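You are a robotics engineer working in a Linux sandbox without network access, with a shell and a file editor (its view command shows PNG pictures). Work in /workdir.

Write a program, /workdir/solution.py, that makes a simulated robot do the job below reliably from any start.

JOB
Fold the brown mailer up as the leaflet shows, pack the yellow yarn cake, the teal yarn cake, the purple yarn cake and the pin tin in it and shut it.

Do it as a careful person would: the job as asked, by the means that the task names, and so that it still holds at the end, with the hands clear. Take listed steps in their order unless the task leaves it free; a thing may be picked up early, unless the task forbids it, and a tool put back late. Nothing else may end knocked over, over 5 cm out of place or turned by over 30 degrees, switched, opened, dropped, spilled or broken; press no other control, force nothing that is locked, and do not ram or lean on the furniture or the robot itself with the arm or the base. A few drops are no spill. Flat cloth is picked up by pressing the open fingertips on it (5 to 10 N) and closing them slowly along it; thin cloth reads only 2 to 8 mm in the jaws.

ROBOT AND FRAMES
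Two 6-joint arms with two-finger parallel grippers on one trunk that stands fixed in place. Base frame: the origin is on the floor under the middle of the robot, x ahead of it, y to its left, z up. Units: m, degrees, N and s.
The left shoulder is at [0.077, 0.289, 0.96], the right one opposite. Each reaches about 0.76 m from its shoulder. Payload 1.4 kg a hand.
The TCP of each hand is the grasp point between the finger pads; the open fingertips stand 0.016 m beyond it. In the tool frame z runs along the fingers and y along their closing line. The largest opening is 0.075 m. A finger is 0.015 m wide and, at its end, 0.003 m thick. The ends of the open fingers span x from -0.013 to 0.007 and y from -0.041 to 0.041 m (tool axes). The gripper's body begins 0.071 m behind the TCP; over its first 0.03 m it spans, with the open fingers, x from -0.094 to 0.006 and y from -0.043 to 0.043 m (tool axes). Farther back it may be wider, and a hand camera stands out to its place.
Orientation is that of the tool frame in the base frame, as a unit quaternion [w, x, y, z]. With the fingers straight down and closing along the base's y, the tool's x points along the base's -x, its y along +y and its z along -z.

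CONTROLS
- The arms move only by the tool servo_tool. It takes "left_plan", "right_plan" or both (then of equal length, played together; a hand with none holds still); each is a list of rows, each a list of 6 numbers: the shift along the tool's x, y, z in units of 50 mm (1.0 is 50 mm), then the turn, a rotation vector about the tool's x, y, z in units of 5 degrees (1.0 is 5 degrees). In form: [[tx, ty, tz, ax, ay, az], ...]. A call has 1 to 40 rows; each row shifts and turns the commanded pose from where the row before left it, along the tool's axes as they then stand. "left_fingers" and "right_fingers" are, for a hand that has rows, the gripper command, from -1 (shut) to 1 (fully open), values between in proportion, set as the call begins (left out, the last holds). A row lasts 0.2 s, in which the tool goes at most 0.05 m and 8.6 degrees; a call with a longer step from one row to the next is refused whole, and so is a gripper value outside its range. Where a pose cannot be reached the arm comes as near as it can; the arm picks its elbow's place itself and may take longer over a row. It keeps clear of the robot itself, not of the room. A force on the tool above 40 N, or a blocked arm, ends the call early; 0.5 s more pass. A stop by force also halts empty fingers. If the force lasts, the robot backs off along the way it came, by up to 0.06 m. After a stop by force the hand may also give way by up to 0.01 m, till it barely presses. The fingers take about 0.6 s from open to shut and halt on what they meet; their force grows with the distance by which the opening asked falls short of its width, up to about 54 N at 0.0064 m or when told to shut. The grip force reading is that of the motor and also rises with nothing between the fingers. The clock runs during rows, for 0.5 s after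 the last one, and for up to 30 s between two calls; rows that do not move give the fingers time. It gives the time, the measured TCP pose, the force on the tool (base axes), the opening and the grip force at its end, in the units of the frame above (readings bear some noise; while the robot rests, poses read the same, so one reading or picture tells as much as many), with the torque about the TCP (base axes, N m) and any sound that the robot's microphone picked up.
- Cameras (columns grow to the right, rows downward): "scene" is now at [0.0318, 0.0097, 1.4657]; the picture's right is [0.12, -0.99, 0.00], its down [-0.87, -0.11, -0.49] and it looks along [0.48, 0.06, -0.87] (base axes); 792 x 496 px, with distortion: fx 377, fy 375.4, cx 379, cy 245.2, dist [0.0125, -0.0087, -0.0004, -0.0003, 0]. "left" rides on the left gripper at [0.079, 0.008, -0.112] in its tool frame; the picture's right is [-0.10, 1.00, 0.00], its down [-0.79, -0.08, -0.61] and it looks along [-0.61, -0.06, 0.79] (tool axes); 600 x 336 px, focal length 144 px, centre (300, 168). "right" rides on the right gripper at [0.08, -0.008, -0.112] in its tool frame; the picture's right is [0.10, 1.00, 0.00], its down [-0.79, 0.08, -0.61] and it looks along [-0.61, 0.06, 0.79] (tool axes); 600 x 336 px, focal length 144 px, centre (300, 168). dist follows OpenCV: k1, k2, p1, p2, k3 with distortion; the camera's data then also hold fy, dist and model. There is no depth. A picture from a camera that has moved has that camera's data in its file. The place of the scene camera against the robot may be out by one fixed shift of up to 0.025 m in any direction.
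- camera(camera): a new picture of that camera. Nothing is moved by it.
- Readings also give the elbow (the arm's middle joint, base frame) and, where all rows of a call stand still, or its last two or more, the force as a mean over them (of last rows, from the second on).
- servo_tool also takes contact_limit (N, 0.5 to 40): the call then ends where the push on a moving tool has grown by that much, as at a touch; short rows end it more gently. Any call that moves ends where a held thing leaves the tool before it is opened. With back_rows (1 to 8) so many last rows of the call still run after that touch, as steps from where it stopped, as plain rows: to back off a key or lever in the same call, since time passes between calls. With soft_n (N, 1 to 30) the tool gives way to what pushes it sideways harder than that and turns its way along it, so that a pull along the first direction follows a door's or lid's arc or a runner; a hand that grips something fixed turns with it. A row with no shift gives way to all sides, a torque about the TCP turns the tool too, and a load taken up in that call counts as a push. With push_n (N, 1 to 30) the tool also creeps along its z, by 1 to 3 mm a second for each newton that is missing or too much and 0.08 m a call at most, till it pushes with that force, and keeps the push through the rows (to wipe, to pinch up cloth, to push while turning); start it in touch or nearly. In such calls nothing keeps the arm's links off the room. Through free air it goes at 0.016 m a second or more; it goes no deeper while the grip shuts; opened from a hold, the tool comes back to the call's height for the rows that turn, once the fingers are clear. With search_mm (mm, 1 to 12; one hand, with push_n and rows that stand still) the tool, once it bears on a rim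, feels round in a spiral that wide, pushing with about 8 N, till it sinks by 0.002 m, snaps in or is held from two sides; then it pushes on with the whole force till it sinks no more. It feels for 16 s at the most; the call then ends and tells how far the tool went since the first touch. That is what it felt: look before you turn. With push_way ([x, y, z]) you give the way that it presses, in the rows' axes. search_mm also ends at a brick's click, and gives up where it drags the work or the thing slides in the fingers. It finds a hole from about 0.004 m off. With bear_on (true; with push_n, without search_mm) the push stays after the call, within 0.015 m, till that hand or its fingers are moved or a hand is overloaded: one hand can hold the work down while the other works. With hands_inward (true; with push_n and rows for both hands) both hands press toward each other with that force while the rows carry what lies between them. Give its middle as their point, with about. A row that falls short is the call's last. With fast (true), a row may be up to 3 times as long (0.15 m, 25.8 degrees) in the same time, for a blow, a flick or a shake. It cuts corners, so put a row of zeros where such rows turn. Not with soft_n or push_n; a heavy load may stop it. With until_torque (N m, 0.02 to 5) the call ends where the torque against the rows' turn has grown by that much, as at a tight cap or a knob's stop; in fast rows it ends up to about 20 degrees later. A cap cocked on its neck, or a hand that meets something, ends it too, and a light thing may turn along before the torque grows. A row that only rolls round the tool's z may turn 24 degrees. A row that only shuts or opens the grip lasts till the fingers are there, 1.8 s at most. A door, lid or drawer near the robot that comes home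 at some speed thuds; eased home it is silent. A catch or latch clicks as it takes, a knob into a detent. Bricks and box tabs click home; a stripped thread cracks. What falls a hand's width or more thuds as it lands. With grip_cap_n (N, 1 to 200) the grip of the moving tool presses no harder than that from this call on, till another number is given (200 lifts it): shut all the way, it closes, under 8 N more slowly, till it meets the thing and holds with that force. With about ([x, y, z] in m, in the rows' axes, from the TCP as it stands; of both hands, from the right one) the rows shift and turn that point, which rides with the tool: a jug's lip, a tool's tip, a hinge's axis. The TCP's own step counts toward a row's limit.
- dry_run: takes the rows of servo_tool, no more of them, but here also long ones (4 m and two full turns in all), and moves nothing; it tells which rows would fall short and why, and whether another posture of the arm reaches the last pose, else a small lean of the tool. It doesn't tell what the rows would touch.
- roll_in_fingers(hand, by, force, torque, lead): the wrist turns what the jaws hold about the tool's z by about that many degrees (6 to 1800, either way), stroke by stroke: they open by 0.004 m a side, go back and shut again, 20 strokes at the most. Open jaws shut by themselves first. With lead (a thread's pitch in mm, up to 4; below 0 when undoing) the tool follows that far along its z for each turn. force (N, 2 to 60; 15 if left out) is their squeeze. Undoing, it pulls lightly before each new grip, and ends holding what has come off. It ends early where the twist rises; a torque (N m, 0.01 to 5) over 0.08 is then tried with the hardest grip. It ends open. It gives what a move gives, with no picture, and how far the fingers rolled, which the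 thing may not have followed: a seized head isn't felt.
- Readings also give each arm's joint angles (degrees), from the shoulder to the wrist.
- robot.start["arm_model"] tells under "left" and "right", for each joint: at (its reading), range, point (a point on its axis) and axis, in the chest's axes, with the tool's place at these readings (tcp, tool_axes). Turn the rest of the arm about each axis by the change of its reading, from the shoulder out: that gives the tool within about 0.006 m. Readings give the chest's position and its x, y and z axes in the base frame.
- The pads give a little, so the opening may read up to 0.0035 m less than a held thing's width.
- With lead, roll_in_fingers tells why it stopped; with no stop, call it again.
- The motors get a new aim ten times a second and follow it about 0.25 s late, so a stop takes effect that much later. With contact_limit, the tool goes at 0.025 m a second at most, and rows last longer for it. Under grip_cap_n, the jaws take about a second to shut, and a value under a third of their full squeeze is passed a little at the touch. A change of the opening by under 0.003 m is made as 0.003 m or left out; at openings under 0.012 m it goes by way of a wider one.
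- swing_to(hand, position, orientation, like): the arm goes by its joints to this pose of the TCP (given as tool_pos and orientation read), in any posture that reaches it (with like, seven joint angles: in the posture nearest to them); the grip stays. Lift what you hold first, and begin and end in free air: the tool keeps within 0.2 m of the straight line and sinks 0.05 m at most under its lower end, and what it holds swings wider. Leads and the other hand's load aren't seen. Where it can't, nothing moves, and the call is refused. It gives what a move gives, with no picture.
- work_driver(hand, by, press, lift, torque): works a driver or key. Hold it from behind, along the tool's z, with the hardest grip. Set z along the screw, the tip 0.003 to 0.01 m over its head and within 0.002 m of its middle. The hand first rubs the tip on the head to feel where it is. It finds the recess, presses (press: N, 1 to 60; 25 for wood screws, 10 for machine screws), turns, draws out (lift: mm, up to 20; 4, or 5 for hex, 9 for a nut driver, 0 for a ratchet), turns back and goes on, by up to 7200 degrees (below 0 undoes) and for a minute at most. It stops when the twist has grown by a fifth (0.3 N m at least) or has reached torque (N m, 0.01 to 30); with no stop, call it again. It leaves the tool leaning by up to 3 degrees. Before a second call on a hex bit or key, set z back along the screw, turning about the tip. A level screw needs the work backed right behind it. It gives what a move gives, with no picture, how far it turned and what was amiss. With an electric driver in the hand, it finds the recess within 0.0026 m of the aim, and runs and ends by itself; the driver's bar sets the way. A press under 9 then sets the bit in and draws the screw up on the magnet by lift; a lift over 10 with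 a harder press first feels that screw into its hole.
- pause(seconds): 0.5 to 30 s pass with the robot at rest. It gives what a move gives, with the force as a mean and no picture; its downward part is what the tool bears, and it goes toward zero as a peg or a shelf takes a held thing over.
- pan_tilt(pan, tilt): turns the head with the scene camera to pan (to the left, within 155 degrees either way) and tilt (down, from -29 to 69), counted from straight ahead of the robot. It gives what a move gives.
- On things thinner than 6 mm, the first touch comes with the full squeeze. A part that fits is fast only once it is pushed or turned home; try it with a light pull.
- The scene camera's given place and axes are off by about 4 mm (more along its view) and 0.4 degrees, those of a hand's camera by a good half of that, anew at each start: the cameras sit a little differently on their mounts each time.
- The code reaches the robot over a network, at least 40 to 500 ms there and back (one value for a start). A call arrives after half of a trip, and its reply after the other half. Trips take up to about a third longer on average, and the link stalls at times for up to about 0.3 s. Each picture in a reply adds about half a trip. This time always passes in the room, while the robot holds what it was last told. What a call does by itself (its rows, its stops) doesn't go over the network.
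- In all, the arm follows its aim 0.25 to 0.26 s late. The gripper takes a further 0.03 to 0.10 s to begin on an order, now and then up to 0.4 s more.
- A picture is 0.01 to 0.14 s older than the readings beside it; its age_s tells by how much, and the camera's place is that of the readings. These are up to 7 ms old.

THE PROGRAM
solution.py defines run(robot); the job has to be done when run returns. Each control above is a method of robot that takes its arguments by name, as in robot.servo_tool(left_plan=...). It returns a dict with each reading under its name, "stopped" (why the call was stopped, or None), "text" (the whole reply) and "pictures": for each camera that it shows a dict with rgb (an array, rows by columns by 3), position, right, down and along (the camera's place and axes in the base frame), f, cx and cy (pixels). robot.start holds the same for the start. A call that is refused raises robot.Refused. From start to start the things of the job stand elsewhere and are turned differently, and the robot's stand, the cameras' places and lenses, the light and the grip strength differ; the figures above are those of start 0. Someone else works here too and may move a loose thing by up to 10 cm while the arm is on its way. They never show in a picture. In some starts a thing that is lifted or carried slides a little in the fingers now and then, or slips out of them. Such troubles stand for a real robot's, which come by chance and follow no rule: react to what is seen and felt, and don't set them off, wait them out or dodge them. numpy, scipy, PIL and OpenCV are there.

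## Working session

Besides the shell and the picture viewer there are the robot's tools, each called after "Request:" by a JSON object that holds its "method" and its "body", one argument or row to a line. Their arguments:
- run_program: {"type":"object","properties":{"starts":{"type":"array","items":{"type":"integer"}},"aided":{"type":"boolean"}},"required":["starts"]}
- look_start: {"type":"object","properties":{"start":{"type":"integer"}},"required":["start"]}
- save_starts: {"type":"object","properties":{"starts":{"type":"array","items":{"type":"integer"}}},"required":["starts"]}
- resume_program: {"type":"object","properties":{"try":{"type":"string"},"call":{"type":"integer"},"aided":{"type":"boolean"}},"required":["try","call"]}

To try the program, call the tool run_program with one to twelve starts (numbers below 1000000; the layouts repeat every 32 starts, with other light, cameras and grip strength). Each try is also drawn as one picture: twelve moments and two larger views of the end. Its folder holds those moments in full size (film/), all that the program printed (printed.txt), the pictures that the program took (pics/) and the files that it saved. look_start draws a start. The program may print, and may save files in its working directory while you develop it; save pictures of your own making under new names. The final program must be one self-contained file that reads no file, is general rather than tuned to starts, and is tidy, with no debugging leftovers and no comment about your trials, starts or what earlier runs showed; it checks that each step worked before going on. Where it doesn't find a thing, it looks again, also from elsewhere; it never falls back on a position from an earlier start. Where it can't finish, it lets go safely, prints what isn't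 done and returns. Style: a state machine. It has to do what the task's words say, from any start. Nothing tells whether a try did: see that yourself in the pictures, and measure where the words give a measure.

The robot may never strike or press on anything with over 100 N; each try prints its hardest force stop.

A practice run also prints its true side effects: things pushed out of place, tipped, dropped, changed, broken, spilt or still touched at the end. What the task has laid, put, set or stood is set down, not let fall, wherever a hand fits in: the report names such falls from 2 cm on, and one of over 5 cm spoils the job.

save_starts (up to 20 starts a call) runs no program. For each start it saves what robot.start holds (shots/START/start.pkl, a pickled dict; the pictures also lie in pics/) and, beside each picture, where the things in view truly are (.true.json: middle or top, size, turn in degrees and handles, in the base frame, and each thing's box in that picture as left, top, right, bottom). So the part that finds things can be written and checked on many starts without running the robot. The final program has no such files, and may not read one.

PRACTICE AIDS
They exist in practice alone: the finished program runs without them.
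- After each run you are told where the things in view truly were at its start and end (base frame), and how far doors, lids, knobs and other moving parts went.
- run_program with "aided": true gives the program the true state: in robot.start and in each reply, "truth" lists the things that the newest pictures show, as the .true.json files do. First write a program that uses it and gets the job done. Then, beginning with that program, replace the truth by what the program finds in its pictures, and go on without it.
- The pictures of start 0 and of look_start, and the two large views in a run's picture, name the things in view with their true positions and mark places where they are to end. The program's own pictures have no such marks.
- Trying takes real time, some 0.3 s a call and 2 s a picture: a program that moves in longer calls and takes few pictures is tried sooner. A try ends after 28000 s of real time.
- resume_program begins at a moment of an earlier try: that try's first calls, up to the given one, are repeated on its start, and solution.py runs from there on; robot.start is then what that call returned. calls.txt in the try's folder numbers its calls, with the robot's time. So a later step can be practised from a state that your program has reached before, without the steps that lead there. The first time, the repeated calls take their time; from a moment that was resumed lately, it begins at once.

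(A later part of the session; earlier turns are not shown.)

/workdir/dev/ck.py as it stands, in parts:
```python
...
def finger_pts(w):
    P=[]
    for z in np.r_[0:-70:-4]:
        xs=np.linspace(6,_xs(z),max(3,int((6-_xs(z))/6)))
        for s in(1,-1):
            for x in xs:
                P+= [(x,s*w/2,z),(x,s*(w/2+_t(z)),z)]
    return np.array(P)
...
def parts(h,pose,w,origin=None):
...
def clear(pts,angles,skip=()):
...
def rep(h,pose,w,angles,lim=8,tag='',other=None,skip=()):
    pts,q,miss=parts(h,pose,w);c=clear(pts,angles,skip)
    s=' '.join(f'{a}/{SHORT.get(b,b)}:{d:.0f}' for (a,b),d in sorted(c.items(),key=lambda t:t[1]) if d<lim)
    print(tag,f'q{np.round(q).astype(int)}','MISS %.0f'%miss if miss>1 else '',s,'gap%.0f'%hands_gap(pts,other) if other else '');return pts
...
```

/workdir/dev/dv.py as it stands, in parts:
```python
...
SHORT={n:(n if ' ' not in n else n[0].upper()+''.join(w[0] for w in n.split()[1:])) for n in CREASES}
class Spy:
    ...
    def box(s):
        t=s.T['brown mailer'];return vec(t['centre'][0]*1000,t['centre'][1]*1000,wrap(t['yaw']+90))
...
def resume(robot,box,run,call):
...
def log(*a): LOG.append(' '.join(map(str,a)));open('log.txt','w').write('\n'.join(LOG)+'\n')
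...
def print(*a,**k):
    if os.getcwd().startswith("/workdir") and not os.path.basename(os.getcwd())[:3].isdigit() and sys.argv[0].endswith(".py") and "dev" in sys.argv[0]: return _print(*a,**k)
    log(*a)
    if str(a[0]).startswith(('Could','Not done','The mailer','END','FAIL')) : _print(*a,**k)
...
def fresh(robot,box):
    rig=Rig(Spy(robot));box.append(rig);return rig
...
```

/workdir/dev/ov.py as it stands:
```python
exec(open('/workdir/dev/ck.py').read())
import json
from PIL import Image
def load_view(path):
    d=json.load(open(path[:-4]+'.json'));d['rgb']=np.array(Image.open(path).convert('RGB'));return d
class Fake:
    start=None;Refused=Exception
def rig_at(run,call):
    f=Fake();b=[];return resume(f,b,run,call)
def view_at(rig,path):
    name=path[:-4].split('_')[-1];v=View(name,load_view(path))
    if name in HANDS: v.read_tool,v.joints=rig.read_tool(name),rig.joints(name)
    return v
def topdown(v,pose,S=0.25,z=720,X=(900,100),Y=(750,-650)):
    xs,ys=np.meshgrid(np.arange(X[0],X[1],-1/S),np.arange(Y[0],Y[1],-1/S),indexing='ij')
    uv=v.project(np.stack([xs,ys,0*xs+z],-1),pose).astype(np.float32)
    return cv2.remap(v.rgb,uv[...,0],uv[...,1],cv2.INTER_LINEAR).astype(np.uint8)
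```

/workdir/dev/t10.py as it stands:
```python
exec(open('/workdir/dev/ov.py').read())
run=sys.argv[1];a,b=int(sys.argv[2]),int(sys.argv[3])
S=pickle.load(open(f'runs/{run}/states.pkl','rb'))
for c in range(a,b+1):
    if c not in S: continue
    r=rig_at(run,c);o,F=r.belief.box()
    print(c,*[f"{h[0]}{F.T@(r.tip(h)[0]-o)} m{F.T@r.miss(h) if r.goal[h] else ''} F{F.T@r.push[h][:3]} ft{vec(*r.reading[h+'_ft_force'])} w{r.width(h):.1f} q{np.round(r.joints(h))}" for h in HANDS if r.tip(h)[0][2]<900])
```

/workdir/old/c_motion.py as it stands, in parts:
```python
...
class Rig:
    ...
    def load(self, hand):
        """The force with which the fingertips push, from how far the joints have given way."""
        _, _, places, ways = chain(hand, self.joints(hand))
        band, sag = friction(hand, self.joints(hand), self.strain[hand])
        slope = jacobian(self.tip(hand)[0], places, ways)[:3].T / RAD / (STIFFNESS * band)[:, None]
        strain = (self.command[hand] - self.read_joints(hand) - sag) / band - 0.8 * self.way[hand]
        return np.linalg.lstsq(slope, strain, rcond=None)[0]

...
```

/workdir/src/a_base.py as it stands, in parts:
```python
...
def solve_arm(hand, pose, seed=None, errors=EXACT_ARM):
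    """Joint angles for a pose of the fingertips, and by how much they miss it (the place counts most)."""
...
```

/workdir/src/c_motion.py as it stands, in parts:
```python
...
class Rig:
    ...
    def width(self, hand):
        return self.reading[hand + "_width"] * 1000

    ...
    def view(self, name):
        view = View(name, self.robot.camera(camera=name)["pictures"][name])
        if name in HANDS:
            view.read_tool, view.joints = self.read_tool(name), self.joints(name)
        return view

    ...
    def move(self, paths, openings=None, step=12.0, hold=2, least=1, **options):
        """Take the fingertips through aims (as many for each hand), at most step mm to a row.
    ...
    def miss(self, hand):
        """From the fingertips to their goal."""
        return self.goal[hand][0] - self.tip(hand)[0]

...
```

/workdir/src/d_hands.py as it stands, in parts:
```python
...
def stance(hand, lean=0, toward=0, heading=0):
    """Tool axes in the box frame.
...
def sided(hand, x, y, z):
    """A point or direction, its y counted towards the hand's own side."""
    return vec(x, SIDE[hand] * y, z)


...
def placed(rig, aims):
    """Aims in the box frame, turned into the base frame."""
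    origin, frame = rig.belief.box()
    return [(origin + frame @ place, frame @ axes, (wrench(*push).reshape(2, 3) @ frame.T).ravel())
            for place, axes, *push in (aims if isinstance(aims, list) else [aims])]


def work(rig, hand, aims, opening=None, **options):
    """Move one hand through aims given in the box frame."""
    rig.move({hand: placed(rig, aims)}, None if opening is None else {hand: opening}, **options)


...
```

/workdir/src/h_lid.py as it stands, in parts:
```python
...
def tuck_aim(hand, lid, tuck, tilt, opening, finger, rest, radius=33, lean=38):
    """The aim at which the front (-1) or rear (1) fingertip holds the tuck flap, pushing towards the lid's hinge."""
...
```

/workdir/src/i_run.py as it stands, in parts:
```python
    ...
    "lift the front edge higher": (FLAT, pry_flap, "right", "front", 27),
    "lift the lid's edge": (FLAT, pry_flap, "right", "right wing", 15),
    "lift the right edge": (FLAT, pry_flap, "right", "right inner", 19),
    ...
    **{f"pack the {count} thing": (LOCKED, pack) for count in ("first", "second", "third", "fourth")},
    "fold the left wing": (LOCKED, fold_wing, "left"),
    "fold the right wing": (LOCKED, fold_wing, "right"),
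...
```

```bash
cd /workdir; python3 dev/t10.py 112_start109 630 648 | cut -c1-130; echo; python3 dev/t10.py 112_start111 634 650 | cut -c1-130;  python3 dev/t10.py 112_start96 580 595 | cut -c1-130; ls runs/112_start96/film | head -30; cat runs/112_start96/calls.txt | sed -n 548,566p | cut -c1-200
```

```text
630 r[ -8.2 -94.1  39.3] m[1.1 1.3 1.7] F[ 0.  0. -7.] ft[-1.1  0.9  9.1] w9.0 q[ 40.  29. 148. -45. 124.  25.]
631 r[ -8.2 -94.1  39.3] m[1.1 1.3 1.7] F[ 0.  0. -7.] ft[-1.5  1.8 10. ] w9.0 q[ 40.  29. 148. -45. 124.  25.]
634 r[ -8.2 -94.1  39.3] m[1.1 1.3 1.7] F[ 0.  0. -7.] ft[-0.2  1.3  8.6] w9.0 q[ 40.  29. 148. -45. 124.  25.]
635 r[ -8.2 -94.1  39.3] m[1.1 1.3 1.7] F[ 0.  0. -7.] ft[0.3 1.3 9. ] w9.0 q[ 40.  29. 148. -45. 124.  25.]
636 l[ 22.5   6.4 163.5] m[ 1.8 -0.9  2.4] F[ 0.9 -0.  -2. ] ft[-0.3  0.7  4.5] w2.0 q[ 45.  34. 143. -77.  87. -79.] r[ -8.1 -94.
637 l[ 18.1   6.2 162.8] m[ 2.  -0.8  1. ] F[ 1.   0.  -4.2] ft[0.5 0.  6.2] w2.0 q[ 46.  34. 144. -78.  88. -79.] r[ -8.1 -94.3  
638 l[ 18.1   6.6 159.1] m[ 1.2 -1.1  0.6] F[ 1.1 -0.  -4.3] ft[-2.   3.   6.4] w8.6 q[ 46.  35. 144. -78.  88. -79.] r[ -8.1 -94.
639 l[ 18.3   6.1 155.8] m[ 0.  -0.7 -1.1] F[ 1.2 -0.  -4.4] ft[-2.9  2.6  6.8] w14.8 q[ 46.  36. 144. -80.  88. -79.] r[ -8.1 -94
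640 l[ 17.8   5.7 151.9] m[-0.4 -0.2 -3.1] F[ 1.3 -0.  -4.7] ft[-2.7  2.5  7.2] w21.5 q[ 46.  38. 144. -82.  88. -79.] r[ -8.1 -94
641 l[ 17.3   5.6 147.3] m[-0.4 -0.1 -4.8] F[ 1.4 -0.  -5.1] ft[-2.6  2.6  7.2] w28.9 q[ 46.  40. 143. -84.  88. -79.] r[ -8.1 -94
642 l[ 18.5   6.1 137.8] m[-0.5 -0.7  0.6] F[ 1.6  0.  -5.8] ft[-2.   1.   7.9] w28.9 q[ 46.  41. 143. -84.  88. -79.] r[ -8.  -94
643 l[ 18.4   4.1 164.9] m[ 2.7  1.4 -4.5] F[-0.1  0.  -0. ] ft[-1.3  0.2 -3.3] w28.5 q[ 46.  35. 144. -79.  87. -79.] r[ -8.2 -94
644 r[ -8.2 -94.3  39.3] m[1.  1.6 1.7] F[ 0.  0. -7.] ft[-1.6  0.1 10.1] w9.0 q[ 40.  29. 148. -45. 123.  24.]
645 r[ -8.2 -94.3  39.3] m[1.  1.6 1.7] F[ 0.  0. -7.] ft[-0.9 -0.1 11.1] w9.0 q[ 40.  29. 148. -45. 123.  24.]
646 r[ -5.1 -93.8  41.1] m[-3.  -0.5 -1.8] F[0. 0. 0.] ft[-0.8 -0.5 -2.4] w9.0 q[ 40.  29. 148. -45. 124.  24.]
647 r[ -5.  -94.1  41.3] m[-3.2 -0.2 -1.9] F[0. 0. 0.] ft[ 0.8  1.3 -2.3] w30.0 q[ 40.  29. 148. -45. 123.  24.]
648 r[ -1.8 -87.7 129.3] m[-6.3 -6.6 -6. ] F[0. 0. 0.] ft[-0.7  0.2 -3.1] w30.0 q[ 40.   8. 144. -21. 122.  24.]

634 r[-10.3 -93.   37.7] m[ 3.5 -0.2  3.3] F[ 0.  0. -7.] ft[1.6 0.7 7.3] w9.1 q[ 43.  29. 149. -48. 125.  28.]
635 r[-10.3 -93.   37.7] m[ 3.5 -0.2  3.3] F[ 0.  0. -7.] ft[1.1 1.2 7. ] w9.1 q[ 43.  29. 149. -48. 125.  28.]
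638 r[-10.4 -93.   37.7] m[ 3.5 -0.2  3.3] F[ 0.  0. -7.] ft[3.3 0.7 7.4] w9.1 q[ 43.  29. 149. -48. 125.  28.]
639 r[-10.4 -93.   37.7] m[ 3.6 -0.2  3.3] F[ 0.  0. -7.] ft[2.3 1.2 6.6] w9.1 q[ 43.  29. 149. -48. 125.  28.]
640 l[ 26.1   8.4 164.7] m[-1.7 -3.   1.2] F[ 0.9 -0.  -2. ] ft[-0.3  2.1  5.1] w2.1 q[ 46.  32. 146. -82.  90. -80.] r[-10.5 -93.
641 l[ 23.8   8.6 163. ] m[-3.6 -3.2  0.7] F[ 1.   0.  -4.2] ft[0.7 2.  6.7] w2.1 q[ 46.  32. 146. -82.  90. -80.] r[-10.5 -93.1  
642 l[ 22.4   8.8 159.9] m[-3.1 -3.3 -0.2] F[ 1.1 -0.  -4.3] ft[1.  0.7 6.9] w8.4 q[ 47.  34. 146. -85.  91. -80.] r[-10.5 -93.1  
643 l[ 20.8   8.7 156.4] m[-2.5 -3.2 -1.7] F[ 1.2  0.  -4.4] ft[0.1 1.5 8.4] w15.0 q[ 47.  35. 146. -85.  91. -80.] r[-10.5 -93.1 
644 l[ 20.2   8.7 152.9] m[-2.8 -3.2 -4.2] F[ 1.3 -0.  -4.7] ft[-2.7  3.3  7.6] w21.3 q[ 47.  35. 146. -85.  91. -80.] r[-10.5 -93
645 l[ 21.5   8.4 148.9] m[-4.6 -2.9 -6.5] F[ 1.4 -0.  -5.1] ft[-2.3  3.3  7.9] w29.0 q[ 48.  36. 146. -85.  92. -80.] r[-10.5 -93
646 l[ 23.1   8.2 144. ] m[-5.2 -2.8 -5.6] F[ 1.6 -0.  -5.8] ft[-2.4  3.3  7.9] w29.0 q[ 48.  37. 145. -85.  92. -80.] r[-10.6 -93
647 l[ 22.9   4.9 168.6] m[-1.9  0.6 -8.2] F[-0.1 -0.  -0. ] ft[-1.2 -0.5 -3.4] w28.3 q[ 47.  34. 146. -85.  91. -80.] r[-10.6 -93
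648 r[-10.7 -93.1  37.7] m[ 3.9 -0.1  3.3] F[ 0.  0. -7.] ft[2.7 0.9 7.3] w9.1 q[ 43.  29. 149. -48. 125.  28.]
649 r[-10.7 -93.1  37.7] m[ 3.9 -0.1  3.3] F[ 0.  0. -7.] ft[ 1.7 -0.7  6.9] w9.1 q[ 43.  29. 149. -48. 125.  28.]
650 r[ -8.2 -95.4  39.8] m[-2.5  2.2 -2.2] F[0. 0. 0.] ft[ 0.8 -0.7 -3.7] w9.1 q[ 43.  28. 149. -48. 126.  28.]
580 r[ -9.5 -95.9  38.4] m[2.5 1.  2.6] F[ 0.  0. -7.] ft[-2.7 -0.7 12.1] w9.1 q[ 39.  32. 145. -44. 122.  24.]
581 r[ -9.4 -95.9  38.5] m[2.4 1.1 2.5] F[ 0.  0. -7.] ft[-2.4 -0.7 11.6] w9.1 q[ 39.  32. 145. -44. 122.  24.]
582 l[ 28.3   5.3 178.4] m[2.2 0.2 0.5] F[0. 0. 0.] ft[1.2 1.  1.1] w40.3 q[ 39.  14. 132. -29.  75. -61.] r[ -9.4 -95.9  38.5] m[
585 r[ -9.3 -95.9  38.5] m[2.3 1.1 2.5] F[ 0.  0. -7.] ft[-2.8 -0.4 12.1] w9.1 q[ 39.  32. 145. -44. 122.  24.]
586 r[ -9.3 -95.8  38.5] m[2.3 1.  2.5] F[ 0.  0. -7.] ft[-3.3 -0.6 11.6] w9.1 q[ 39.  32. 145. -44. 122.  24.]
587 l[ 21.7   5.6 165.4] m[ 2.7 -0.1  0.5] F[ 0.9  0.  -2. ] ft[0.3 1.3 4.4] w2.1 q[ 45.  32. 146. -81.  87. -77.] r[ -9.1 -95.8  
588 l[ 19.8   5.8 164.1] m[ 0.4 -0.4 -0.3] F[ 1.  -0.  -4.2] ft[ 0.1 -0.6  6.4] w2.1 q[ 45.  33. 146. -82.  87. -77.] r[ -9.1 -95.
589 l[ 18.6   6.8 160.3] m[ 0.7 -1.3 -0.7] F[ 1.1  0.  -4.3] ft[0.1 0.7 5.8] w8.3 q[ 45.  34. 146. -83.  88. -77.] r[ -9.1 -95.8  
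590 l[ 18.2   6.7 157.1] m[ 0.1 -1.2 -2.4] F[ 1.2 -0.  -4.4] ft[-2.2  2.9  8.2] w14.8 q[ 46.  35. 146. -84.  88. -78.] r[ -9.1 -95
591 l[ 19.4   6.  152.9] m[-2.  -0.5 -4.1] F[ 1.3 -0.  -4.7] ft[-1.   2.5  7.7] w21.3 q[ 46.  36. 146. -85.  88. -78.] r[ -9.1 -95
592 l[ 19.9   5.8 149.3] m[-3.  -0.4 -6.8] F[ 1.4  0.  -5.1] ft[-2.4  3.7  8.1] w28.9 q[ 46.  37. 145. -85.  89. -78.] r[ -9.  -95
593 l[ 21.5   6.5 147.4] m[-3.5 -1.  -9. ] F[ 1.6  0.  -5.8] ft[-3.1  1.4  8.8] w28.9 q[ 46.  38. 145. -86.  89. -78.] r[ -8.7 -95
594 l[ 20.5   2.2 173.1] m[  0.5   3.3 -12.7] F[-0.1 -0.  -0. ] ft[-1.2  0.3 -3.4] w28.3 q[ 45.  34. 146. -85.  87. -78.] r[ -8.7 
595 r[ -8.7 -95.8  38.7] m[1.7 1.  2.3] F[ 0.  0. -7.] ft[-1.9 -0.8 12.1] w9.1 q[ 39.  32. 145. -44. 122.  24.]
00_0s.png
01_168s.png
02_493s.png
03_683s.png
04_812s.png
05_1019s.png
06_1080s.png
07_1144s.png
08_1246s.png
09_1326s.png
10_1471s.png
11_1528s.png
548 1256.4 s servo_tool
549 1256.6 s camera
550 1261.4 s servo_tool
551 1263.5 s servo_tool
552 1264.6 s servo_tool
553 1265.8 s servo_tool
554 1266.9 s servo_tool
555 1269.2 s servo_tool
556 1274.1 s servo_tool
557 1275.4 s servo_tool
558 1276.7 s servo_tool
559 1278.0 s servo_tool
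560 1279.3 s servo_tool
561 1280.6 s servo_tool
562 1287.6 s servo_tool
563 1289.9 s servo_tool
564 1292.4 s servo_tool
565 1297.7 s servo_tool
566 1299.4 s servo_tool
```

```bash
cd /workdir; cat dev/ov.py; cat dev/ck.py | head -60; python3 - <<'E'
import pickle
d=pickle.load(open('shots/32/start.pkl','rb')) if __import__('os').path.exists('shots/32/start.pkl') else None
for j in d['arm_model']['left']['joints'] if 'joints' in d['arm_model']['left'] else [d['arm_model']['left']]: print(j)
E
```

```text
exec(open('/workdir/dev/ck.py').read())
import json
from PIL import Image
def load_view(path):
    d=json.load(open(path[:-4]+'.json'));d['rgb']=np.array(Image.open(path).convert('RGB'));return d
class Fake:
    start=None;Refused=Exception
def rig_at(run,call):
    f=Fake();b=[];return resume(f,b,run,call)
def view_at(rig,path):
    name=path[:-4].split('_')[-1];v=View(name,load_view(path))
    if name in HANDS: v.read_tool,v.joints=rig.read_tool(name),rig.joints(name)
    return v
def topdown(v,pose,S=0.25,z=720,X=(900,100),Y=(750,-650)):
    xs,ys=np.meshgrid(np.arange(X[0],X[1],-1/S),np.arange(Y[0],Y[1],-1/S),indexing='ij')
    uv=v.project(np.stack([xs,ys,0*xs+z],-1),pose).astype(np.float32)
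    return cv2.remap(v.rgb,uv[...,0],uv[...,1],cv2.INTER_LINEAR).astype(np.uint8)
# clearance checker (dev only)
exec(open('/workdir/dev/dv.py').read())
def _t(z): return np.interp(z,[-76,-36,0],[27,10,3])
def _xs(z): return np.interp(z,[-69,-51,0],[-94,-50,-7])
def finger_pts(w):
    P=[]
    for z in np.r_[0:-70:-4]:
        xs=np.linspace(6,_xs(z),max(3,int((6-_xs(z))/6)))
        for s in(1,-1):
            for x in xs:
                P+= [(x,s*w/2,z),(x,s*(w/2+_t(z)),z)]
    return np.array(P)
def box_pts(lo,hi,st=10):
    g=[np.linspace(a,b,max(2,int((b-a)/st)+1)) for a,b in zip(lo,hi)]
    P=np.stack(np.meshgrid(*g),-1).reshape(-1,3)
    return P[((P==np.array(lo))|(P==np.array(hi))).any(1)]
BODY=box_pts((-94,-47,-111),(7,47,-71))
_a=np.linspace(0,2*np.pi,16,endpoint=False)
BODY=np.r_[BODY,[(-44+34*np.cos(a),34*np.sin(a),z) for a in _a for z in (-120,-135,-150,-165)]]
def cam_pts(h):
    s=SIDE[h];return np.r_[box_pts((74,s*8-14,-153),(102,s*8+14,-125),7),[(x,0,-139-(88-x)*.15) for x in range(0,80,6)]]
_sph=np.array([unit(v) for v in np.random.RandomState(0).randn(60,3)])
FIELD={}
for n,(p,c,a,o) in PANELS.items():
    m=np.ones((900,900),np.uint8);cv2.fillPoly(m,[np.round((o+450)*8).astype(np.int32)],0,shift=3)
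    FIELD[n]=cv2.distanceTransform(m,cv2.DIST_L2,5)
ORIGIN=vec(388,-22,720)
def parts(h,pose,w,origin=None):
    origin=ORIGIN if origin is None else origin
    p,R=pose;q,miss=solve_arm(h,(p+origin,R))
    pl=chain(h,q)[2]-origin
    f=finger_pts(w)
    out={'tip':f[f[:,2]>-13]@R.T+p,'fing':f[f[:,2]<=-13]@R.T+p,'body':BODY@R.T+p,'cam':cam_pts(h)@R.T+p,
         'wrist':np.concatenate([pl[j]+r*_sph for j,r in((3,42),(4,42),(5,34))]),
         'arm':np.concatenate([pl[2]+(pl[3]-pl[2])*k+35*_sph for k in(0,.2,.4,.6,.8)])}
    return out,q,miss
def clear(pts,angles,skip=()):
    res={}
    fr=panel_frames(angles)
    for part,P in pts.items():
        if part!='tip': res[part,'table']=P[:,2].min()-(0 if part!='fing' else -8)
        for n,(Q,o) in fr.items():
            if n in skip or (part,n) in skip: continue
            L=(P-o)@Q;ij=np.clip(np.round(L[:,:2]+450).astype(int),0,899)
            d=np.hypot(FIELD[n][ij[:,1],ij[:,0]],np.maximum(np.abs(L[:,2]-1.5)-1.5,0))
            res[part,n]=d.min()
        if part in('wrist','body','cam'):
            B=P+ORIGIN;dx=B[:,0]-155;dz=B[:,2]-880;res[part,'plate']=(np.hypot(np.maximum(dx,0),np.maximum(dz,0))+np.minimum(np.maximum(dx,dz),0)).min()-(15 if part=='cam' else 0)-12
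    return res
def hands_gap(a,b):
    from scipy.spatial import cKDTree
    return cKDTree(np.concatenate(list(a.values()))).query(np.concatenate(list(b.values())))[0].min()
def margin(q): return np.minimum(q-JOINT_LOW,JOINT_HIGH-q)
def rep(h,pose,w,angles,lim=8,tag='',other=None,skip=()):
    pts,q,miss=parts(h,pose,w);c=clear(pts,angles,skip)
    s=' '.join(f'{a}/{SHORT.get(b,b)}:{d:.0f}' for (a,b),d in sorted(c.items(),key=lambda t:t[1]) if d<lim)
    print(tag,f'q{np.round(q).astype(int)}','MISS %.0f'%miss if miss>1 else '',s,'gap%.0f'%hands_gap(pts,other) if other else '');return pts
def draw(angles,hands,views=((0,0),(90,0),(0,90)),S=1.3,size=400):
    ims=[]
    for az,el in views:Traceback (most recent call last):
  File "<stdin>", line 3, in <module>
TypeError: 'NoneType' object is not subscriptable
```

```bash
cd /workdir; ls shots | head; python3 - <<'E'
import pickle,glob
d=pickle.load(open(glob.glob('shots/*/start.pkl')[0],'rb'))
m=d['arm_model']['left']
for k,v in m.items(): 
    print(k, v if k!='joints' else '')
    if k=='joints':
        for j in v: print(j)
E
cat > dev/t11.py <<'E'
exec(open('/workdir/dev/ck.py').read())
h='left'
def tp(lid,tuck,tilt,opening,lean,head=0):
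    return tuck_aim(h,lid,tuck,tilt,opening,1,0,24,lean)
for org in (vec(403,-20,720),vec(409,-20,720),vec(409,-5,720),vec(397,-35,720),vec(420,-20,720)):
    print(org)
    for tilt in (76,72,68,64):
        print(tilt,*[f"{lean}:{np.round(solve_arm(h,(tp(3,110,tilt,28,lean)[0]+org,tp(3,110,tilt,28,lean)[1]))[0]).astype(int)[2:]}" for lean in (38,46,54,62)])
E
python3 dev/t11.py
```

```text
0
1
10
11
12
13
14
15
16
17
at [7.91, 2.41, 0.0, 99.04, 78.68, 89.35, 7.56]
range [[-148.0, 173.0], [-88.0, 118.0], [0.0, 0.0], [2.0, 175.0], [-88.0, 88.0], [2.0, 178.0], [-118.0, 118.0]]
point [[0.06, 0.3, -0.0409], [0.0798, 0.2972, 0.0], [0.0798, 0.2972, 0.0], [0.0908, 0.2957, 0.2638], [0.3404, 0.261, 0.2739], [0.3794, 0.2556, 0.1999], [0.3402, 0.2607, 0.1647]]
axis [[0.0, 0.0, -1.0], [0.1376, 0.9905, 0.0], [0.0, 0.0, 0.0], [0.1376, 0.9905, 0.0], [0.1376, 0.9905, 0.0], [0.9905, -0.1376, -0.0022], [0.0038, 0.0109, 0.9999]]
slides [False, False, False, False, False, False, False]
tcp [0.2957, 0.2595, 0.0338]
tool_axes [[-1.0, 0.0061, 0.0037], [0.006, 0.9999, -0.0109], [-0.0038, -0.0109, -0.9999]]
[403. -20. 720.]
76 38:[143 -82 101 -79] 46:[146 -84  89 -80] 54:[146 -84  76 -81] 62:[146 -84  63 -82]
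72 38:[143 -75 100 -76] 46:[146 -80  88 -77] 54:[147 -84  76 -78] 62:[146 -84  63 -79]
68 38:[143 -68  99 -73] 46:[146 -73  87 -75] 54:[147 -78  75 -75] 62:[146 -82  62 -76]
64 38:[142 -60  98 -70] 46:[145 -66  86 -72] 54:[146 -72  74 -73] 62:[146 -77  61 -73]
[409. -20. 720.]
76 38:[142 -81 101 -79] 46:[145 -84  88 -80] 54:[145 -84  75 -81] 62:[145 -84  62 -82]
72 38:[142 -74 100 -76] 46:[145 -79  87 -77] 54:[146 -83  75 -78] 62:[145 -84  62 -79]
68 38:[142 -67  98 -73] 46:[144 -73  86 -75] 54:[145 -77  74 -76] 62:[145 -81  61 -76]
64 38:[141 -60  97 -71] 46:[144 -66  85 -72] 54:[145 -71  73 -73] 62:[145 -76  61 -73]
[409.  -5. 720.]
76 38:[145 -84  99 -80] 46:[147 -84  86 -80] 54:[148 -84  73 -82] 62:[147 -84  60 -83]
72 38:[145 -76  98 -77] 46:[147 -81  85 -78] 54:[148 -84  73 -79] 62:[147 -84  60 -80]
68 38:[145 -69  97 -74] 46:[147 -74  84 -75] 54:[148 -79  72 -76] 62:[147 -82  59 -76]
64 38:[144 -61  95 -71] 46:[146 -67  83 -73] 54:[147 -72  71 -74] 62:[147 -77  58 -74]
[397. -35. 720.]
76 38:[141 -81 104 -79] 46:[144 -84  92 -79] 54:[145 -84  79 -80] 62:[145 -84  66 -82]
72 38:[141 -73 103 -75] 46:[144 -79  91 -77] 54:[145 -83  78 -77] 62:[145 -84  66 -78]
68 38:[141 -66 102 -72] 46:[144 -72  90 -74] 54:[145 -77  78 -75] 62:[145 -82  65 -75]
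64 38:[140 -59 100 -70] 46:[143 -66  88 -71] 54:[145 -71  76 -72] 62:[145 -76  64 -73]
[420. -20. 720.]
76 38:[141 -80  99 -79] 46:[143 -84  87 -80] 54:[143 -84  74 -81] 62:[142 -84  61 -82]
72 38:[141 -73  98 -77] 46:[143 -78  86 -78] 54:[143 -82  74 -78] 62:[143 -84  61 -79]
68 38:[140 -66  97 -74] 46:[143 -71  85 -75] 54:[143 -76  73 -76] 62:[143 -79  60 -76]
64 38:[139 -59  95 -71] 46:[142 -65  84 -73] 54:[143 -70  72 -74] 62:[142 -74  60 -74]
```

```bash
cd /workdir; cat > dev/t11.py <<'E'
exec(open('/workdir/dev/ck.py').read())
ORIGIN=vec(409,-20,720)
h='left'
other=parts('right',(sided('right', -7, 94.8, 41), stance('right', 57)),9)[0]
for tilt,lean in ((76,46),(69,46),(69,42),(66,46)):
  print('tilt',tilt,'lean',lean)
  for tuck,op in ((tilt+2,3),(tilt+6,8),(tilt+11,14),(tilt+17,21),(tilt+24,28),(110,28),(110,34),(118,34)):
    a=tuck_aim(h,3,tuck,tilt,op,1,0,24,lean)
    ang={**TRAY,'lid':3,'tuck':tuck,'left wing':84,'right wing':84}
    pts=rep(h,a[:2],op,ang,12,f'{tuck} {op}',other)
    # lower finger against the flap
    f=finger_pts(op);f=f[np.sign(f[:,1])==np.sign((a[1].T@vec(0,0,-1))[1])]@a[1].T+a[0]
    print('    lower finger',{k[1]:round(v,1) for k,v in clear({'tip':f},ang).items() if v<15})
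E
python3 dev/t11.py
```

```text
tilt 76 lean 46
78 3 q[ 45  34 145 -80  88 -80]  tip/tuck:0 fing/tuck:0 gap33
    lower finger {'tuck': np.float64(0.0)}
82 8 q[ 45  35 145 -81  88 -80]  tip/tuck:0 fing/tuck:2 gap33
    lower finger {'tuck': np.float64(1.6)}
87 14 q[ 45  37 145 -82  88 -80]  tip/tuck:0 fing/tuck:3 gap33
    lower finger {'tuck': np.float64(5.7)}
93 21 q[ 45  38 145 -84  88 -80]  tip/tuck:0 fing/tuck:4 gap34
    lower finger {'tuck': np.float64(10.4)}
100 28 q[ 45  39 145 -84  88 -80]  tip/tuck:0 fing/tuck:5 gap34
    lower finger {}
110 28 q[ 45  40 145 -84  88 -80]  tip/tuck:0 fing/tuck:7 gap35
    lower finger {'tuck': np.float64(12.0)}
110 34 q[ 45  40 145 -84  88 -80]  tip/tuck:0 fing/tuck:7 gap35
    lower finger {}
118 34 q[ 45  41 144 -84  88 -80] MISS 1 tip/tuck:0 fing/tuck:8 gap36
    lower finger {}
tilt 69 lean 46
71 3 q[ 44  27 144 -67  86 -76]  tip/tuck:0 fing/tuck:0 gap32
    lower finger {'tuck': np.float64(0.0)}
75 8 q[ 44  28 144 -68  86 -76]  tip/tuck:0 fing/tuck:2 gap33
    lower finger {'tuck': np.float64(1.6)}
80 14 q[ 44  29 145 -69  86 -75]  tip/tuck:0 fing/tuck:3 gap33
    lower finger {'tuck': np.float64(5.7)}
86 21 q[ 45  31 145 -71  87 -75]  tip/tuck:0 fing/tuck:4 gap33
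    lower finger {'tuck': np.float64(10.4)}
93 28 q[ 45  32 145 -73  87 -75]  tip/tuck:0 fing/tuck:5 gap33
    lower finger {}
110 28 q[ 45  34 145 -74  87 -75]  tip/tuck:0 fing/tuck:8 gap35
    lower finger {'tuck': np.float64(10.1)}
110 34 q[ 45  35 145 -75  87 -75]  tip/tuck:0 fing/tuck:8 gap35
    lower finger {}
118 34 q[ 44  36 144 -76  87 -75]  tip/tuck:0 fing/tuck:9 gap37
    lower finger {'tuck': np.float64(14.1)}
tilt 69 lean 42
71 3 q[ 46  27 143 -64  92 -75]  tip/tuck:0 fing/tuck:0 gap26
    lower finger {'tuck': np.float64(0.0)}
75 8 q[ 46  27 143 -65  92 -75]  tip/tuck:0 fing/tuck:1 gap27
    lower finger {'tuck': np.float64(1.5)}
80 14 q[ 47  29 144 -67  93 -75]  tip/tuck:0 fing/tuck:3 gap26
    lower finger {'tuck': np.float64(5.6)}
86 21 q[ 47  30 144 -68  93 -75]  tip/tuck:0 fing/tuck:4 gap27
    lower finger {'tuck': np.float64(10.5)}
93 28 q[ 47  32 144 -70  93 -75]  tip/tuck:0 fing/tuck:6 gap28
    lower finger {'tuck': np.float64(15.0)}
110 28 q[ 47  34 144 -72  93 -75]  tip/tuck:0 fing/tuck:8 gap30
    lower finger {'tuck': np.float64(10.1)}
110 34 q[ 47  34 144 -73  93 -75]  tip/tuck:0 fing/tuck:8 gap30
    lower finger {}
118 34 q[ 47  35 143 -73  93 -75]  tip/tuck:0 fing/tuck:10 gap32
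    lower finger {'tuck': np.float64(14.3)}
tilt 66 lean 46
68 3 q[ 43  24 143 -61  85 -74]  tip/tuck:0 fing/tuck:0 gap32
    lower finger {'tuck': np.float64(0.0)}
72 8 q[ 44  25 144 -62  85 -74]  tip/tuck:0 fing/tuck:2 gap32
    lower finger {'tuck': np.float64(1.6)}
77 14 q[ 44  26 144 -64  85 -74]  tip/tuck:0 fing/tuck:3 gap32
    lower finger {'tuck': np.float64(5.7)}
83 21 q[ 44  28 144 -65  86 -74]  tip/tuck:0 fing/tuck:4 gap32
    lower finger {'tuck': np.float64(10.4)}
90 28 q[ 44  29 145 -67  86 -73]  tip/tuck:0 fing/tuck:5 gap33
    lower finger {}
110 28 q[ 44  31 144 -69  86 -73]  tip/tuck:0 fing/tuck:8 gap35
    lower finger {'tuck': np.float64(9.5)}
110 34 q[ 44  32 144 -70  86 -73]  tip/tuck:0 fing/tuck:8 gap35
    lower finger {}
118 34 q[ 44  33 144 -71  86 -73]  tip/tuck:0 fing/tuck:9 gap37
    lower finger {'tuck': np.float64(13.7)}
```

```bash
cd /workdir; python3 dev/t10.py 112_start111 668 701 | cut -c1-200; echo;  python3 dev/t10.py 112_start109 666 700 | cut -c1-130; tail -12 runs/112_start109/log.txt
```

```text
668 r[ -8.9 -94.4  38.2] m[ 2.3 -2.4  2.8] F[ 0.  0. -7.] ft[-0.2  3.1  8.6] w9.1 q[ 43.  29. 149. -49. 125.  28.]
669 r[ -8.8 -94.5  38.2] m[ 2.1 -2.3  2.8] F[ 0.  0. -7.] ft[-1.2  2.3  9.3] w9.1 q[ 43.  29. 149. -49. 125.  28.]
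670 r[ -8.8 -94.5  38.1] m[ 2.2 -2.3  2.9] F[ 0.  0. -7.] ft[-0.8  1.9  8.6] w9.1 q[ 43.  29. 149. -49. 125.  28.]
673 r[ -8.9 -94.6  38.1] m[ 2.2 -2.2  2.9] F[ 0.  0. -7.] ft[0.2 2.2 8.5] w9.1 q[ 43.  29. 149. -49. 125.  28.]
674 l[ 33.6   4.7 171.7] m[-2.8  0.2 -2.9] F[-0.1  0.  -0.3] ft[ 6.3 -2.1  2.7] w46.5 q[ 31.  40.  70.  50.  52. -51.] r[ -8.9 -94.6  38.1] m[ 2.2 -2.2  2.9] F[ 0.  0. -7.] ft[0.5 2.2 8.3] w9.1 q[ 43.
675 l[ 28.2   4.  159.2] m[-1.   0.9 -0.5] F[ 0.4  0.  -1.3] ft[-0.6  0.3  4.5] w46.5 q[ 31.  42.  70.  51.  52. -51.] r[ -8.9 -94.6  38.1] m[ 2.2 -2.2  2.9] F[ 0.  0. -7.] ft[0.1 1.9 9.4] w9.1 q[ 43.
676 l[ 28.6   4.9 149.7] m[-0.5 -0.  -1.9] F[ 1.   0.  -2.5] ft[-7.   2.9  1.9] w46.5 q[ 30.  46.  66.  54.  50. -51.] r[ -8.9 -94.6  38.1] m[ 2.2 -2.2  2.9] F[ 0.  0. -7.] ft[0.4 2.  8.9] w9.1 q[ 43.
677 l[ 31.8   5.3 136.2] m[-1.6 -0.4  0.6] F[ 1.9  0.  -4. ] ft[-7.7  2.1  3.8] w46.5 q[ 29.  50.  62.  57.  48. -52.] r[ -8.8 -94.6  38.1] m[ 2.1 -2.2  2.9] F[ 0.  0. -7.] ft[0.1 1.7 7.7] w9.1 q[ 43.
678 l[ 29.8   5.9 133. ] m[-5.3 -1.   3.4] F[ 2.1 -0.  -4.2] ft[ 5.3 -2.2  3.8] w36.0 q[ 30.  48.  65.  54.  49. -51.] r[ -8.8 -94.5  38.1] m[ 2.2 -2.3  2.9] F[ 0.  0. -7.] ft[-0.6  2.2  8.9] w9.1 q[ 
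679 l[ 27.6   5.2 134.7] m[-3.  -0.3  1.8] F[ 0.  0. -1.] ft[ 1.6 -0.9 -0.2] w36.0 q[ 30.  48.  65.  54.  48. -51.] r[ -8.8 -94.5  38.1] m[ 2.2 -2.3  2.9] F[ 0.  0. -7.] ft[-1.   2.5  9.4] w9.1 q[ 43.
680 l[ 27.2   5.3 134.9] m[-2.7 -0.5  1.5] F[ 0.  0. -1.] ft[ 3.1 -0.4 -0.4] w36.4 q[ 30.  48.  65.  54.  48. -51.] r[ -6.4 -97.   40.5] m[-2.4  2.5 -2.4] F[0. 0. 0.] ft[-1.  -0.8 -3.2] w9.1 q[ 42.  2
681 l[ 26.8   5.3 135.2] m[-2.3 -0.4  1.2] F[ 0.  0. -1.] ft[ 2.8 -1.1 -0.4] w36.4 q[ 30.  48.  65.  55.  48. -51.] r[ -6.8 -93.4  40.3] m[-2.1 -1.2 -2.2] F[0. 0. 0.] ft[-1.  -2.2  1.6] w30.1 q[ 43.  
682 l[ 26.1   5.2 135.6] m[-1.5 -0.3  0.8] F[ 0.  0. -1.] ft[ 1.8 -1.  -0.7] w36.0 q[ 30.  48.  65.  55.  48. -51.] r[ -5.9 -89.6 127.3] m[-3.  -4.9 -5.2] F[0. 0. 0.] ft[-0.3  0.6 -1.9] w30.1 q[ 42.  
683 l[ 25.5   5.4 136.1] m[-0.9 -0.5  0.4] F[ 0.  0. -1.] ft[ 2.3 -1.2 -0.1] w36.0 q[ 30.  48.  65.  55.  48. -51.]
685 l[-22.7   0.5  77.8] m[ -9.2   4.3 -15.8] F[ 0.   0.  -1.5] ft[0.4 1.  7.5] w36.7 q[ 54.  33. 143. -62.  98. -59.]
686 l[-19.2   0.8  80.3] m[-13.2   4.1 -18.1] F[ 0.  0. -6.] ft[-0.6  0.   5. ] w37.1 q[ 50.  26. 138. -42.  89. -53.]
687 l[-15.1  -0.3  82. ] m[-19.8   5.1 -18.7] F[ 0.  0. -6.] ft[0.2 1.1 5.2] w36.7 q[ 44.  24. 128. -20.  77. -48.]
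688 l[-11.7  -1.7  86.3] m[-24.3   6.6 -18.9] F[ 0.  0. -6.] ft[-3.   3.3 10.4] w38.5 q[ 38.  29. 110.   6.  63. -46.]
689 l[-17.1  -1.7  79.6] m[-26.3   6.5 -14.3] F[ 0.  0. -6.] ft[-2.1  1.8  9.6] w54.2 q[ 37.  32. 107.  11.  59. -45.]
691 l[-16.9  -1.3  78.6] m[-26.6   6.2 -17. ] F[ 0.  0. -8.] ft[ 0.3  2.8 15.8] w54.2 q[ 37.  32. 107.  11.  59. -45.]
693 l[-19.    1.   75.1] m[-24.5   3.8 -13.6] F[  0.   0. -14.] ft[-0.5  2.3 20.7] w54.6 q[ 37.  32. 107.  11.  59. -45.]
695 l[-20.5   1.9  72.5] m[-23.    3.  -10.9] F[  0.   0. -20.] ft[-0.6  1.7 23.6] w54.9 q[ 38.  33. 107.  11.  60. -46.]
697 l[-18.5  -6.   83.6] m[-24.9  10.9 -20.8] F[0. 0. 0.] ft[-1.  3.  2.] w53.9 q[ 37.  32. 107.  10.  58. -45.]
698 l[-36.   23.1 131.4] m[-4.4  4.6 -2.5] F[0. 0. 0.] ft[-1.7 -0.7 -1.5] w53.6 q[ 35.  25. 104.  27.  55. -47.]
700
701

666 r[ -4.8 -93.9  42.2] m[-1.3  0.  -1.2] F[ 0.  0. -7.] ft[3.7 0.6 6.2] w9.0 q[ 39.  29. 148. -46. 122.  23.]
667 r[ -4.9 -93.9  42.2] m[-1.2  0.  -1.2] F[ 0.  0. -7.] ft[ 3.  -0.7  7.3] w9.0 q[ 39.  29. 148. -46. 122.  23.]
668 r[ -5.  -93.9  42.2] m[-1.1  0.1 -1.2] F[ 0.  0. -7.] ft[3.3 1.2 6.8] w9.0 q[ 39.  29. 148. -47. 122.  23.]
671 r[ -5.  -94.   42.2] m[-1.1  0.1 -1.2] F[ 0.  0. -7.] ft[ 3.5 -0.1  7.4] w9.0 q[ 39.  29. 148. -47. 122.  23.]
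672 l[ 30.    3.7 171.2] m[ 1.5  1.2 -2.2] F[-0.1 -0.  -0.3] ft[ 6.7 -2.5  2.4] w46.4 q[ 31.  45.  61.  60.  51. -51.] r[ -5.1 -94
673 l[ 28.1   3.6 158.5] m[-0.3  1.3  0.4] F[ 0.4 -0.  -1.3] ft[-1.3  0.6  3. ] w46.4 q[ 31.  47.  61.  59.  50. -51.] r[ -5.1 -94
674 l[ 30.1   3.4 147.6] m[-1.5  1.4  0.3] F[ 1.  -0.  -2.5] ft[-7.9  2.3  2.1] w46.4 q[ 30.  51.  58.  61.  49. -51.] r[ -5.1 -94
675 l[ 34.6   3.7 135. ] m[-4.   1.2  1.9] F[ 1.9 -0.  -4. ] ft[-7.1  0.7  2.9] w46.4 q[ 29.  55.  53.  65.  47. -52.] r[ -5.1 -94
677 l[ 32.3   4.5 133.6] m[-7.3  0.4  3. ] F[ 2.   0.  -4.2] ft[ 6.8 -2.6  3.5] w35.9 q[ 30.  54.  56.  62.  48. -52.] r[ -5.3 -93
678 l[ 31.    3.9 138. ] m[-6.   1.  -1.4] F[ 0.  0. -1.] ft[-1.4  1.3 -1.8] w36.3 q[ 30.  54.  55.  64.  48. -51.] r[ -5.3 -93.9 
679 l[ 30.    4.4 138.3] m[-5.   0.4 -1.7] F[ 0.  0. -1.] ft[-0.6  1.3 -2.1] w36.3 q[ 30.  54.  55.  64.  48. -51.] r[ -4.5 -93.4 
680 l[ 29.5   4.6 138.5] m[-4.5  0.3 -1.9] F[ 0.  0. -1.] ft[-1.1  0.1 -2. ] w36.3 q[ 30.  54.  55.  64.  48. -51.] r[ -4.6 -92.5 
681 l[ 28.7   4.7 139.2] m[-3.7  0.2 -2.6] F[ 0.  0. -1.] ft[-0.7  1.2 -1.9] w36.3 q[ 30.  53.  55.  64.  48. -51.] r[ -1.6 -88.4 
684 l[ 28.3   4.3 140. ] m[-3.3  0.6 -3.4] F[ 0.  0. -1.] ft[0.7 0.4 0.4] w36.3 q[ 30.  53.  55.  65.  48. -51.]
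686 l[-30.3   0.9  69.1] m[-1.6  4.  -7.1] F[ 0.   0.  -1.5] ft[ 1.9 -0.4  4.1] w36.3 q[ 53.  35. 141. -55.  94. -58.]
688 l[-36.2   1.7  60.9] m[3.9 3.2 1.3] F[ 0.  0. -6.] ft[-1.4 -0.8  1.9] w35.9 q[ 49.  29. 135. -33.  84. -52.]
689 l[-39.6   2.7  60.1] m[4.7 2.1 3.2] F[ 0.  0. -6.] ft[-2.1  0.3  2.8] w36.3 q[ 44.  29. 125. -12.  73. -47.]
690 l[-39.4   9.2  58.3] m[ 3.4 -4.3  9.1] F[ 0.  0. -6.] ft[-3.4  1.1  2.2] w39.4 q[ 38.  35. 108.  14.  60. -45.]
691 l[-41.7  10.4  57.9] m[-1.7 -5.6  7.4] F[ 0.  0. -6.] ft[-3.3  1.9  3.1] w54.2 q[ 37.  37. 103.  20.  57. -45.]
693 l[-41.8  11.   57. ] m[-1.7 -6.1  4.6] F[ 0.  0. -8.] ft[-0.3  0.9 10.5] w53.8 q[ 37.  37. 103.  20.  57. -44.]
694 l[-42.8   4.6  62.2] m[-0.6  0.3  0.6] F[0. 0. 0.] ft[ 0.1  0.2 -2.8] w54.2 q[ 37.  37. 103.  19.  56. -44.]
695 l[-35.9  24.6 131.4] m[-4.5  3.1 -2.5] F[0. 0. 0.] ft[-0.8 -1.  -1.8] w54.2 q[ 34.  28. 100.  33.  55. -47.]
697
698
699 r[  78.6 -290.9   68.6] m[1.4 0.9 1.4] F[0. 0. 0.] ft[-4.4 -0.7  0.8] w30.0 q[ -5.  33. 103.  27.  73. -44.]
700 r[  78.6 -290.9   68.6] m[1.4 0.9 1.4] F[0. 0. 0.] ft[-4.4 -0.7  0.8] w30.0 q[ -5.  33. 103.  27.  73. -44.]
  [657] side {'lid': (2, 1.1), 'tuck': (55, 56.0)}
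  [658] box[406. -32.   0.] e[-3.   6.4  0.6] tuck:56/56
  [666] box[405. -33.   0.] e[-2.6  6.4  0.4]
   ![676] stopped in row 4 (left hand): the held thing left the tool; the commanded pose is now the measured one ['stopped in row 4 (left hand): the held thing left the tool; the commanded pose is now the measured one']
   ![682] stopped in row 1 (left hand): the held thing left the tool; the commanded pose is now the measured one ['stopped in row 1 (left hand): the held thing left the tool; the commanded pose is now the measured one']
   ![685] stopped in row 5 (left hand): the held thing left the tool; the commanded pose is now the measured one ['stopped in row 5 (left hand): the held thing left the tool; the commanded pose is now the measured one']
   ![687] stopped in row 7 (left hand): the held thing left the tool; the commanded pose is now the measured one ['stopped in row 7 (left hand): the held thing left the tool; the commanded pose is now the measured one']
  [698] box[405. -25.   0.] e[-3.3  5.8  0. ] Lr:94/90 Li:86/90 Lw:89/84 Ri:91/90 Rw:89/88 lid:?/92 tuck:?/90
  [702] side {'lid': (90, 91.4), 'tuck': (90, 88.1)}
[702] t1537 >> press the lid shut
The mailer is folded, packed and shut.
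END call 702
```

```bash
cd /workdir; ls runs/112_start111/film; sed -n 680,702p runs/112_start111/calls.txt; ls runs/112_start111/pics | tail -22; python3 - <<'E'
from PIL import Image
import glob
im=Image.open(sorted(glob.glob('runs/112_start111/film/*'))[0]);print(im.size)
E
```

```text
00_0s.png
01_382s.png
02_643s.png
03_968s.png
04_1107s.png
05_1206s.png
06_1326s.png
07_1515s.png
08_1590s.png
09_1701s.png
10_1742s.png
11_1805s.png
680 1636.2 s servo_tool
681 1637.8 s servo_tool
682 1640.7 s servo_tool
683 1643.5 s servo_tool
684 1645.7 s servo_tool
685 1651.2 s servo_tool
686 1653.4 s servo_tool
687 1655.9 s servo_tool
688 1658.5 s servo_tool
689 1660.1 s servo_tool
690 1662.0 s servo_tool
691 1669.8 s pause
692 1671.6 s servo_tool
693 1679.5 s pause
694 1681.3 s servo_tool
695 1689.1 s pause
696 1691.6 s servo_tool
697 1692.7 s servo_tool
698 1695.5 s servo_tool
699 1699.4 s servo_tool
700 1700.4 s swing_to
701 1700.7 s camera
702 1705.1 s servo_tool
746_scene.json
746_scene.png
748_right.json
748_right.png
751_scene.json
751_scene.png
753_right.json
753_right.png
755_scene.json
755_scene.png
766_scene.json
766_scene.png
768_right.json
768_right.png
770_scene.json
770_scene.png
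780_scene.json
780_scene.png
782_right.json
782_right.png
784_scene.json
784_scene.png
(640, 400)
```

```bash
cd /workdir; ls runs/112_start111/pics/*.png | tail -22 | xargs -n1 basename | tr '\n' ' '; python3 - <<'E'
from PIL import Image
import glob
R='runs/112_start111/'
a=Image.open(R+'film/09_1701s.png').convert('RGB')
fs=sorted(glob.glob(R+'pics/*.png'))
b=Image.open(R+'pics/746_scene.png').convert('RGB').crop((290,130,530,310)).resize((640,480),Image.LANCZOS)
c=Image.open(R+'pics/748_right.png').convert('RGB').crop((150,20,470,260)).resize((640,480),Image.LANCZOS)
M=Image.new('RGB',(1280,880));M.paste(a,(0,0));M.paste(b,(0,400));M.paste(c,(640,400));M.paste(Image.open(R+'film/10_1742s.png'),(640,0));M.save('dev/m.png')
E
```

```text
647_scene.png 648_scene.png 668_scene.png 669_scene.png 677_scene.png 698_scene.png 700_right.png 702_scene.png 704_right.png 706_scene.png 712_scene.png 746_scene.png 748_right.png 751_scene.png 753_right.png 755_scene.png 766_scene.png 768_right.png 770_scene.png 780_scene.png 782_right.png 784_scene.png 
```

View /workdir/dev/m.png

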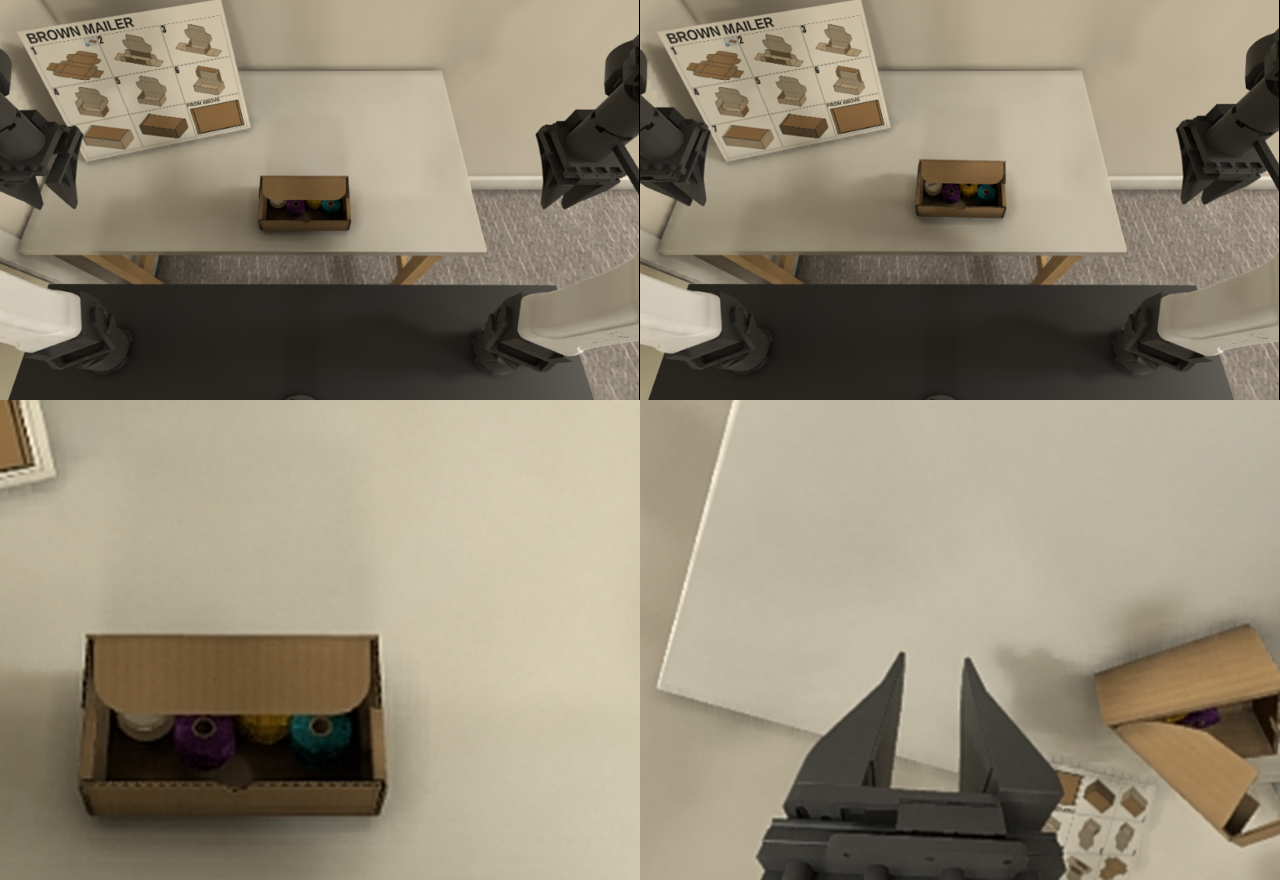

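```bash
cd /workdir; cat > solution.py <<'E'
exec(open('/workdir/dev/dv.py').read())
@dev
def run(robot,box):
    rig=resume(robot,box,'112_start111',683);hand='left';rest=2
    pose = placed(rig, (sided('right', -20, 290, 70), stance('right', 25, 70, 70)))[0][:2]
    rig.move({'right': pose}, step=30, hold=3)
    def see(tag):
        rig.view('right');o,F=rig.belief.box()
        log(f'[{rig.robot.n}]',tag,rig.robot.box(),{SHORT[k]:v for k,v in rig.robot.fresh.items() if k in('lid','tuck','left wing','right wing','front')},F.T@(rig.tip(hand)[0]-o),F.T@rig.miss(hand),rig.reading['left_ft_force'],round(rig.width(hand),1))
    see('start')
    for lid in (25,34,42,49,55,61,67,72,77):
        work(rig, hand, [(*tuck_aim(hand, lid, 118, lid - 28, STRADDLE, -1, 62)[:2], -1.5 * UP)], step=8,hold=0)
        see(lid)
E
```

```text
(no output)
```

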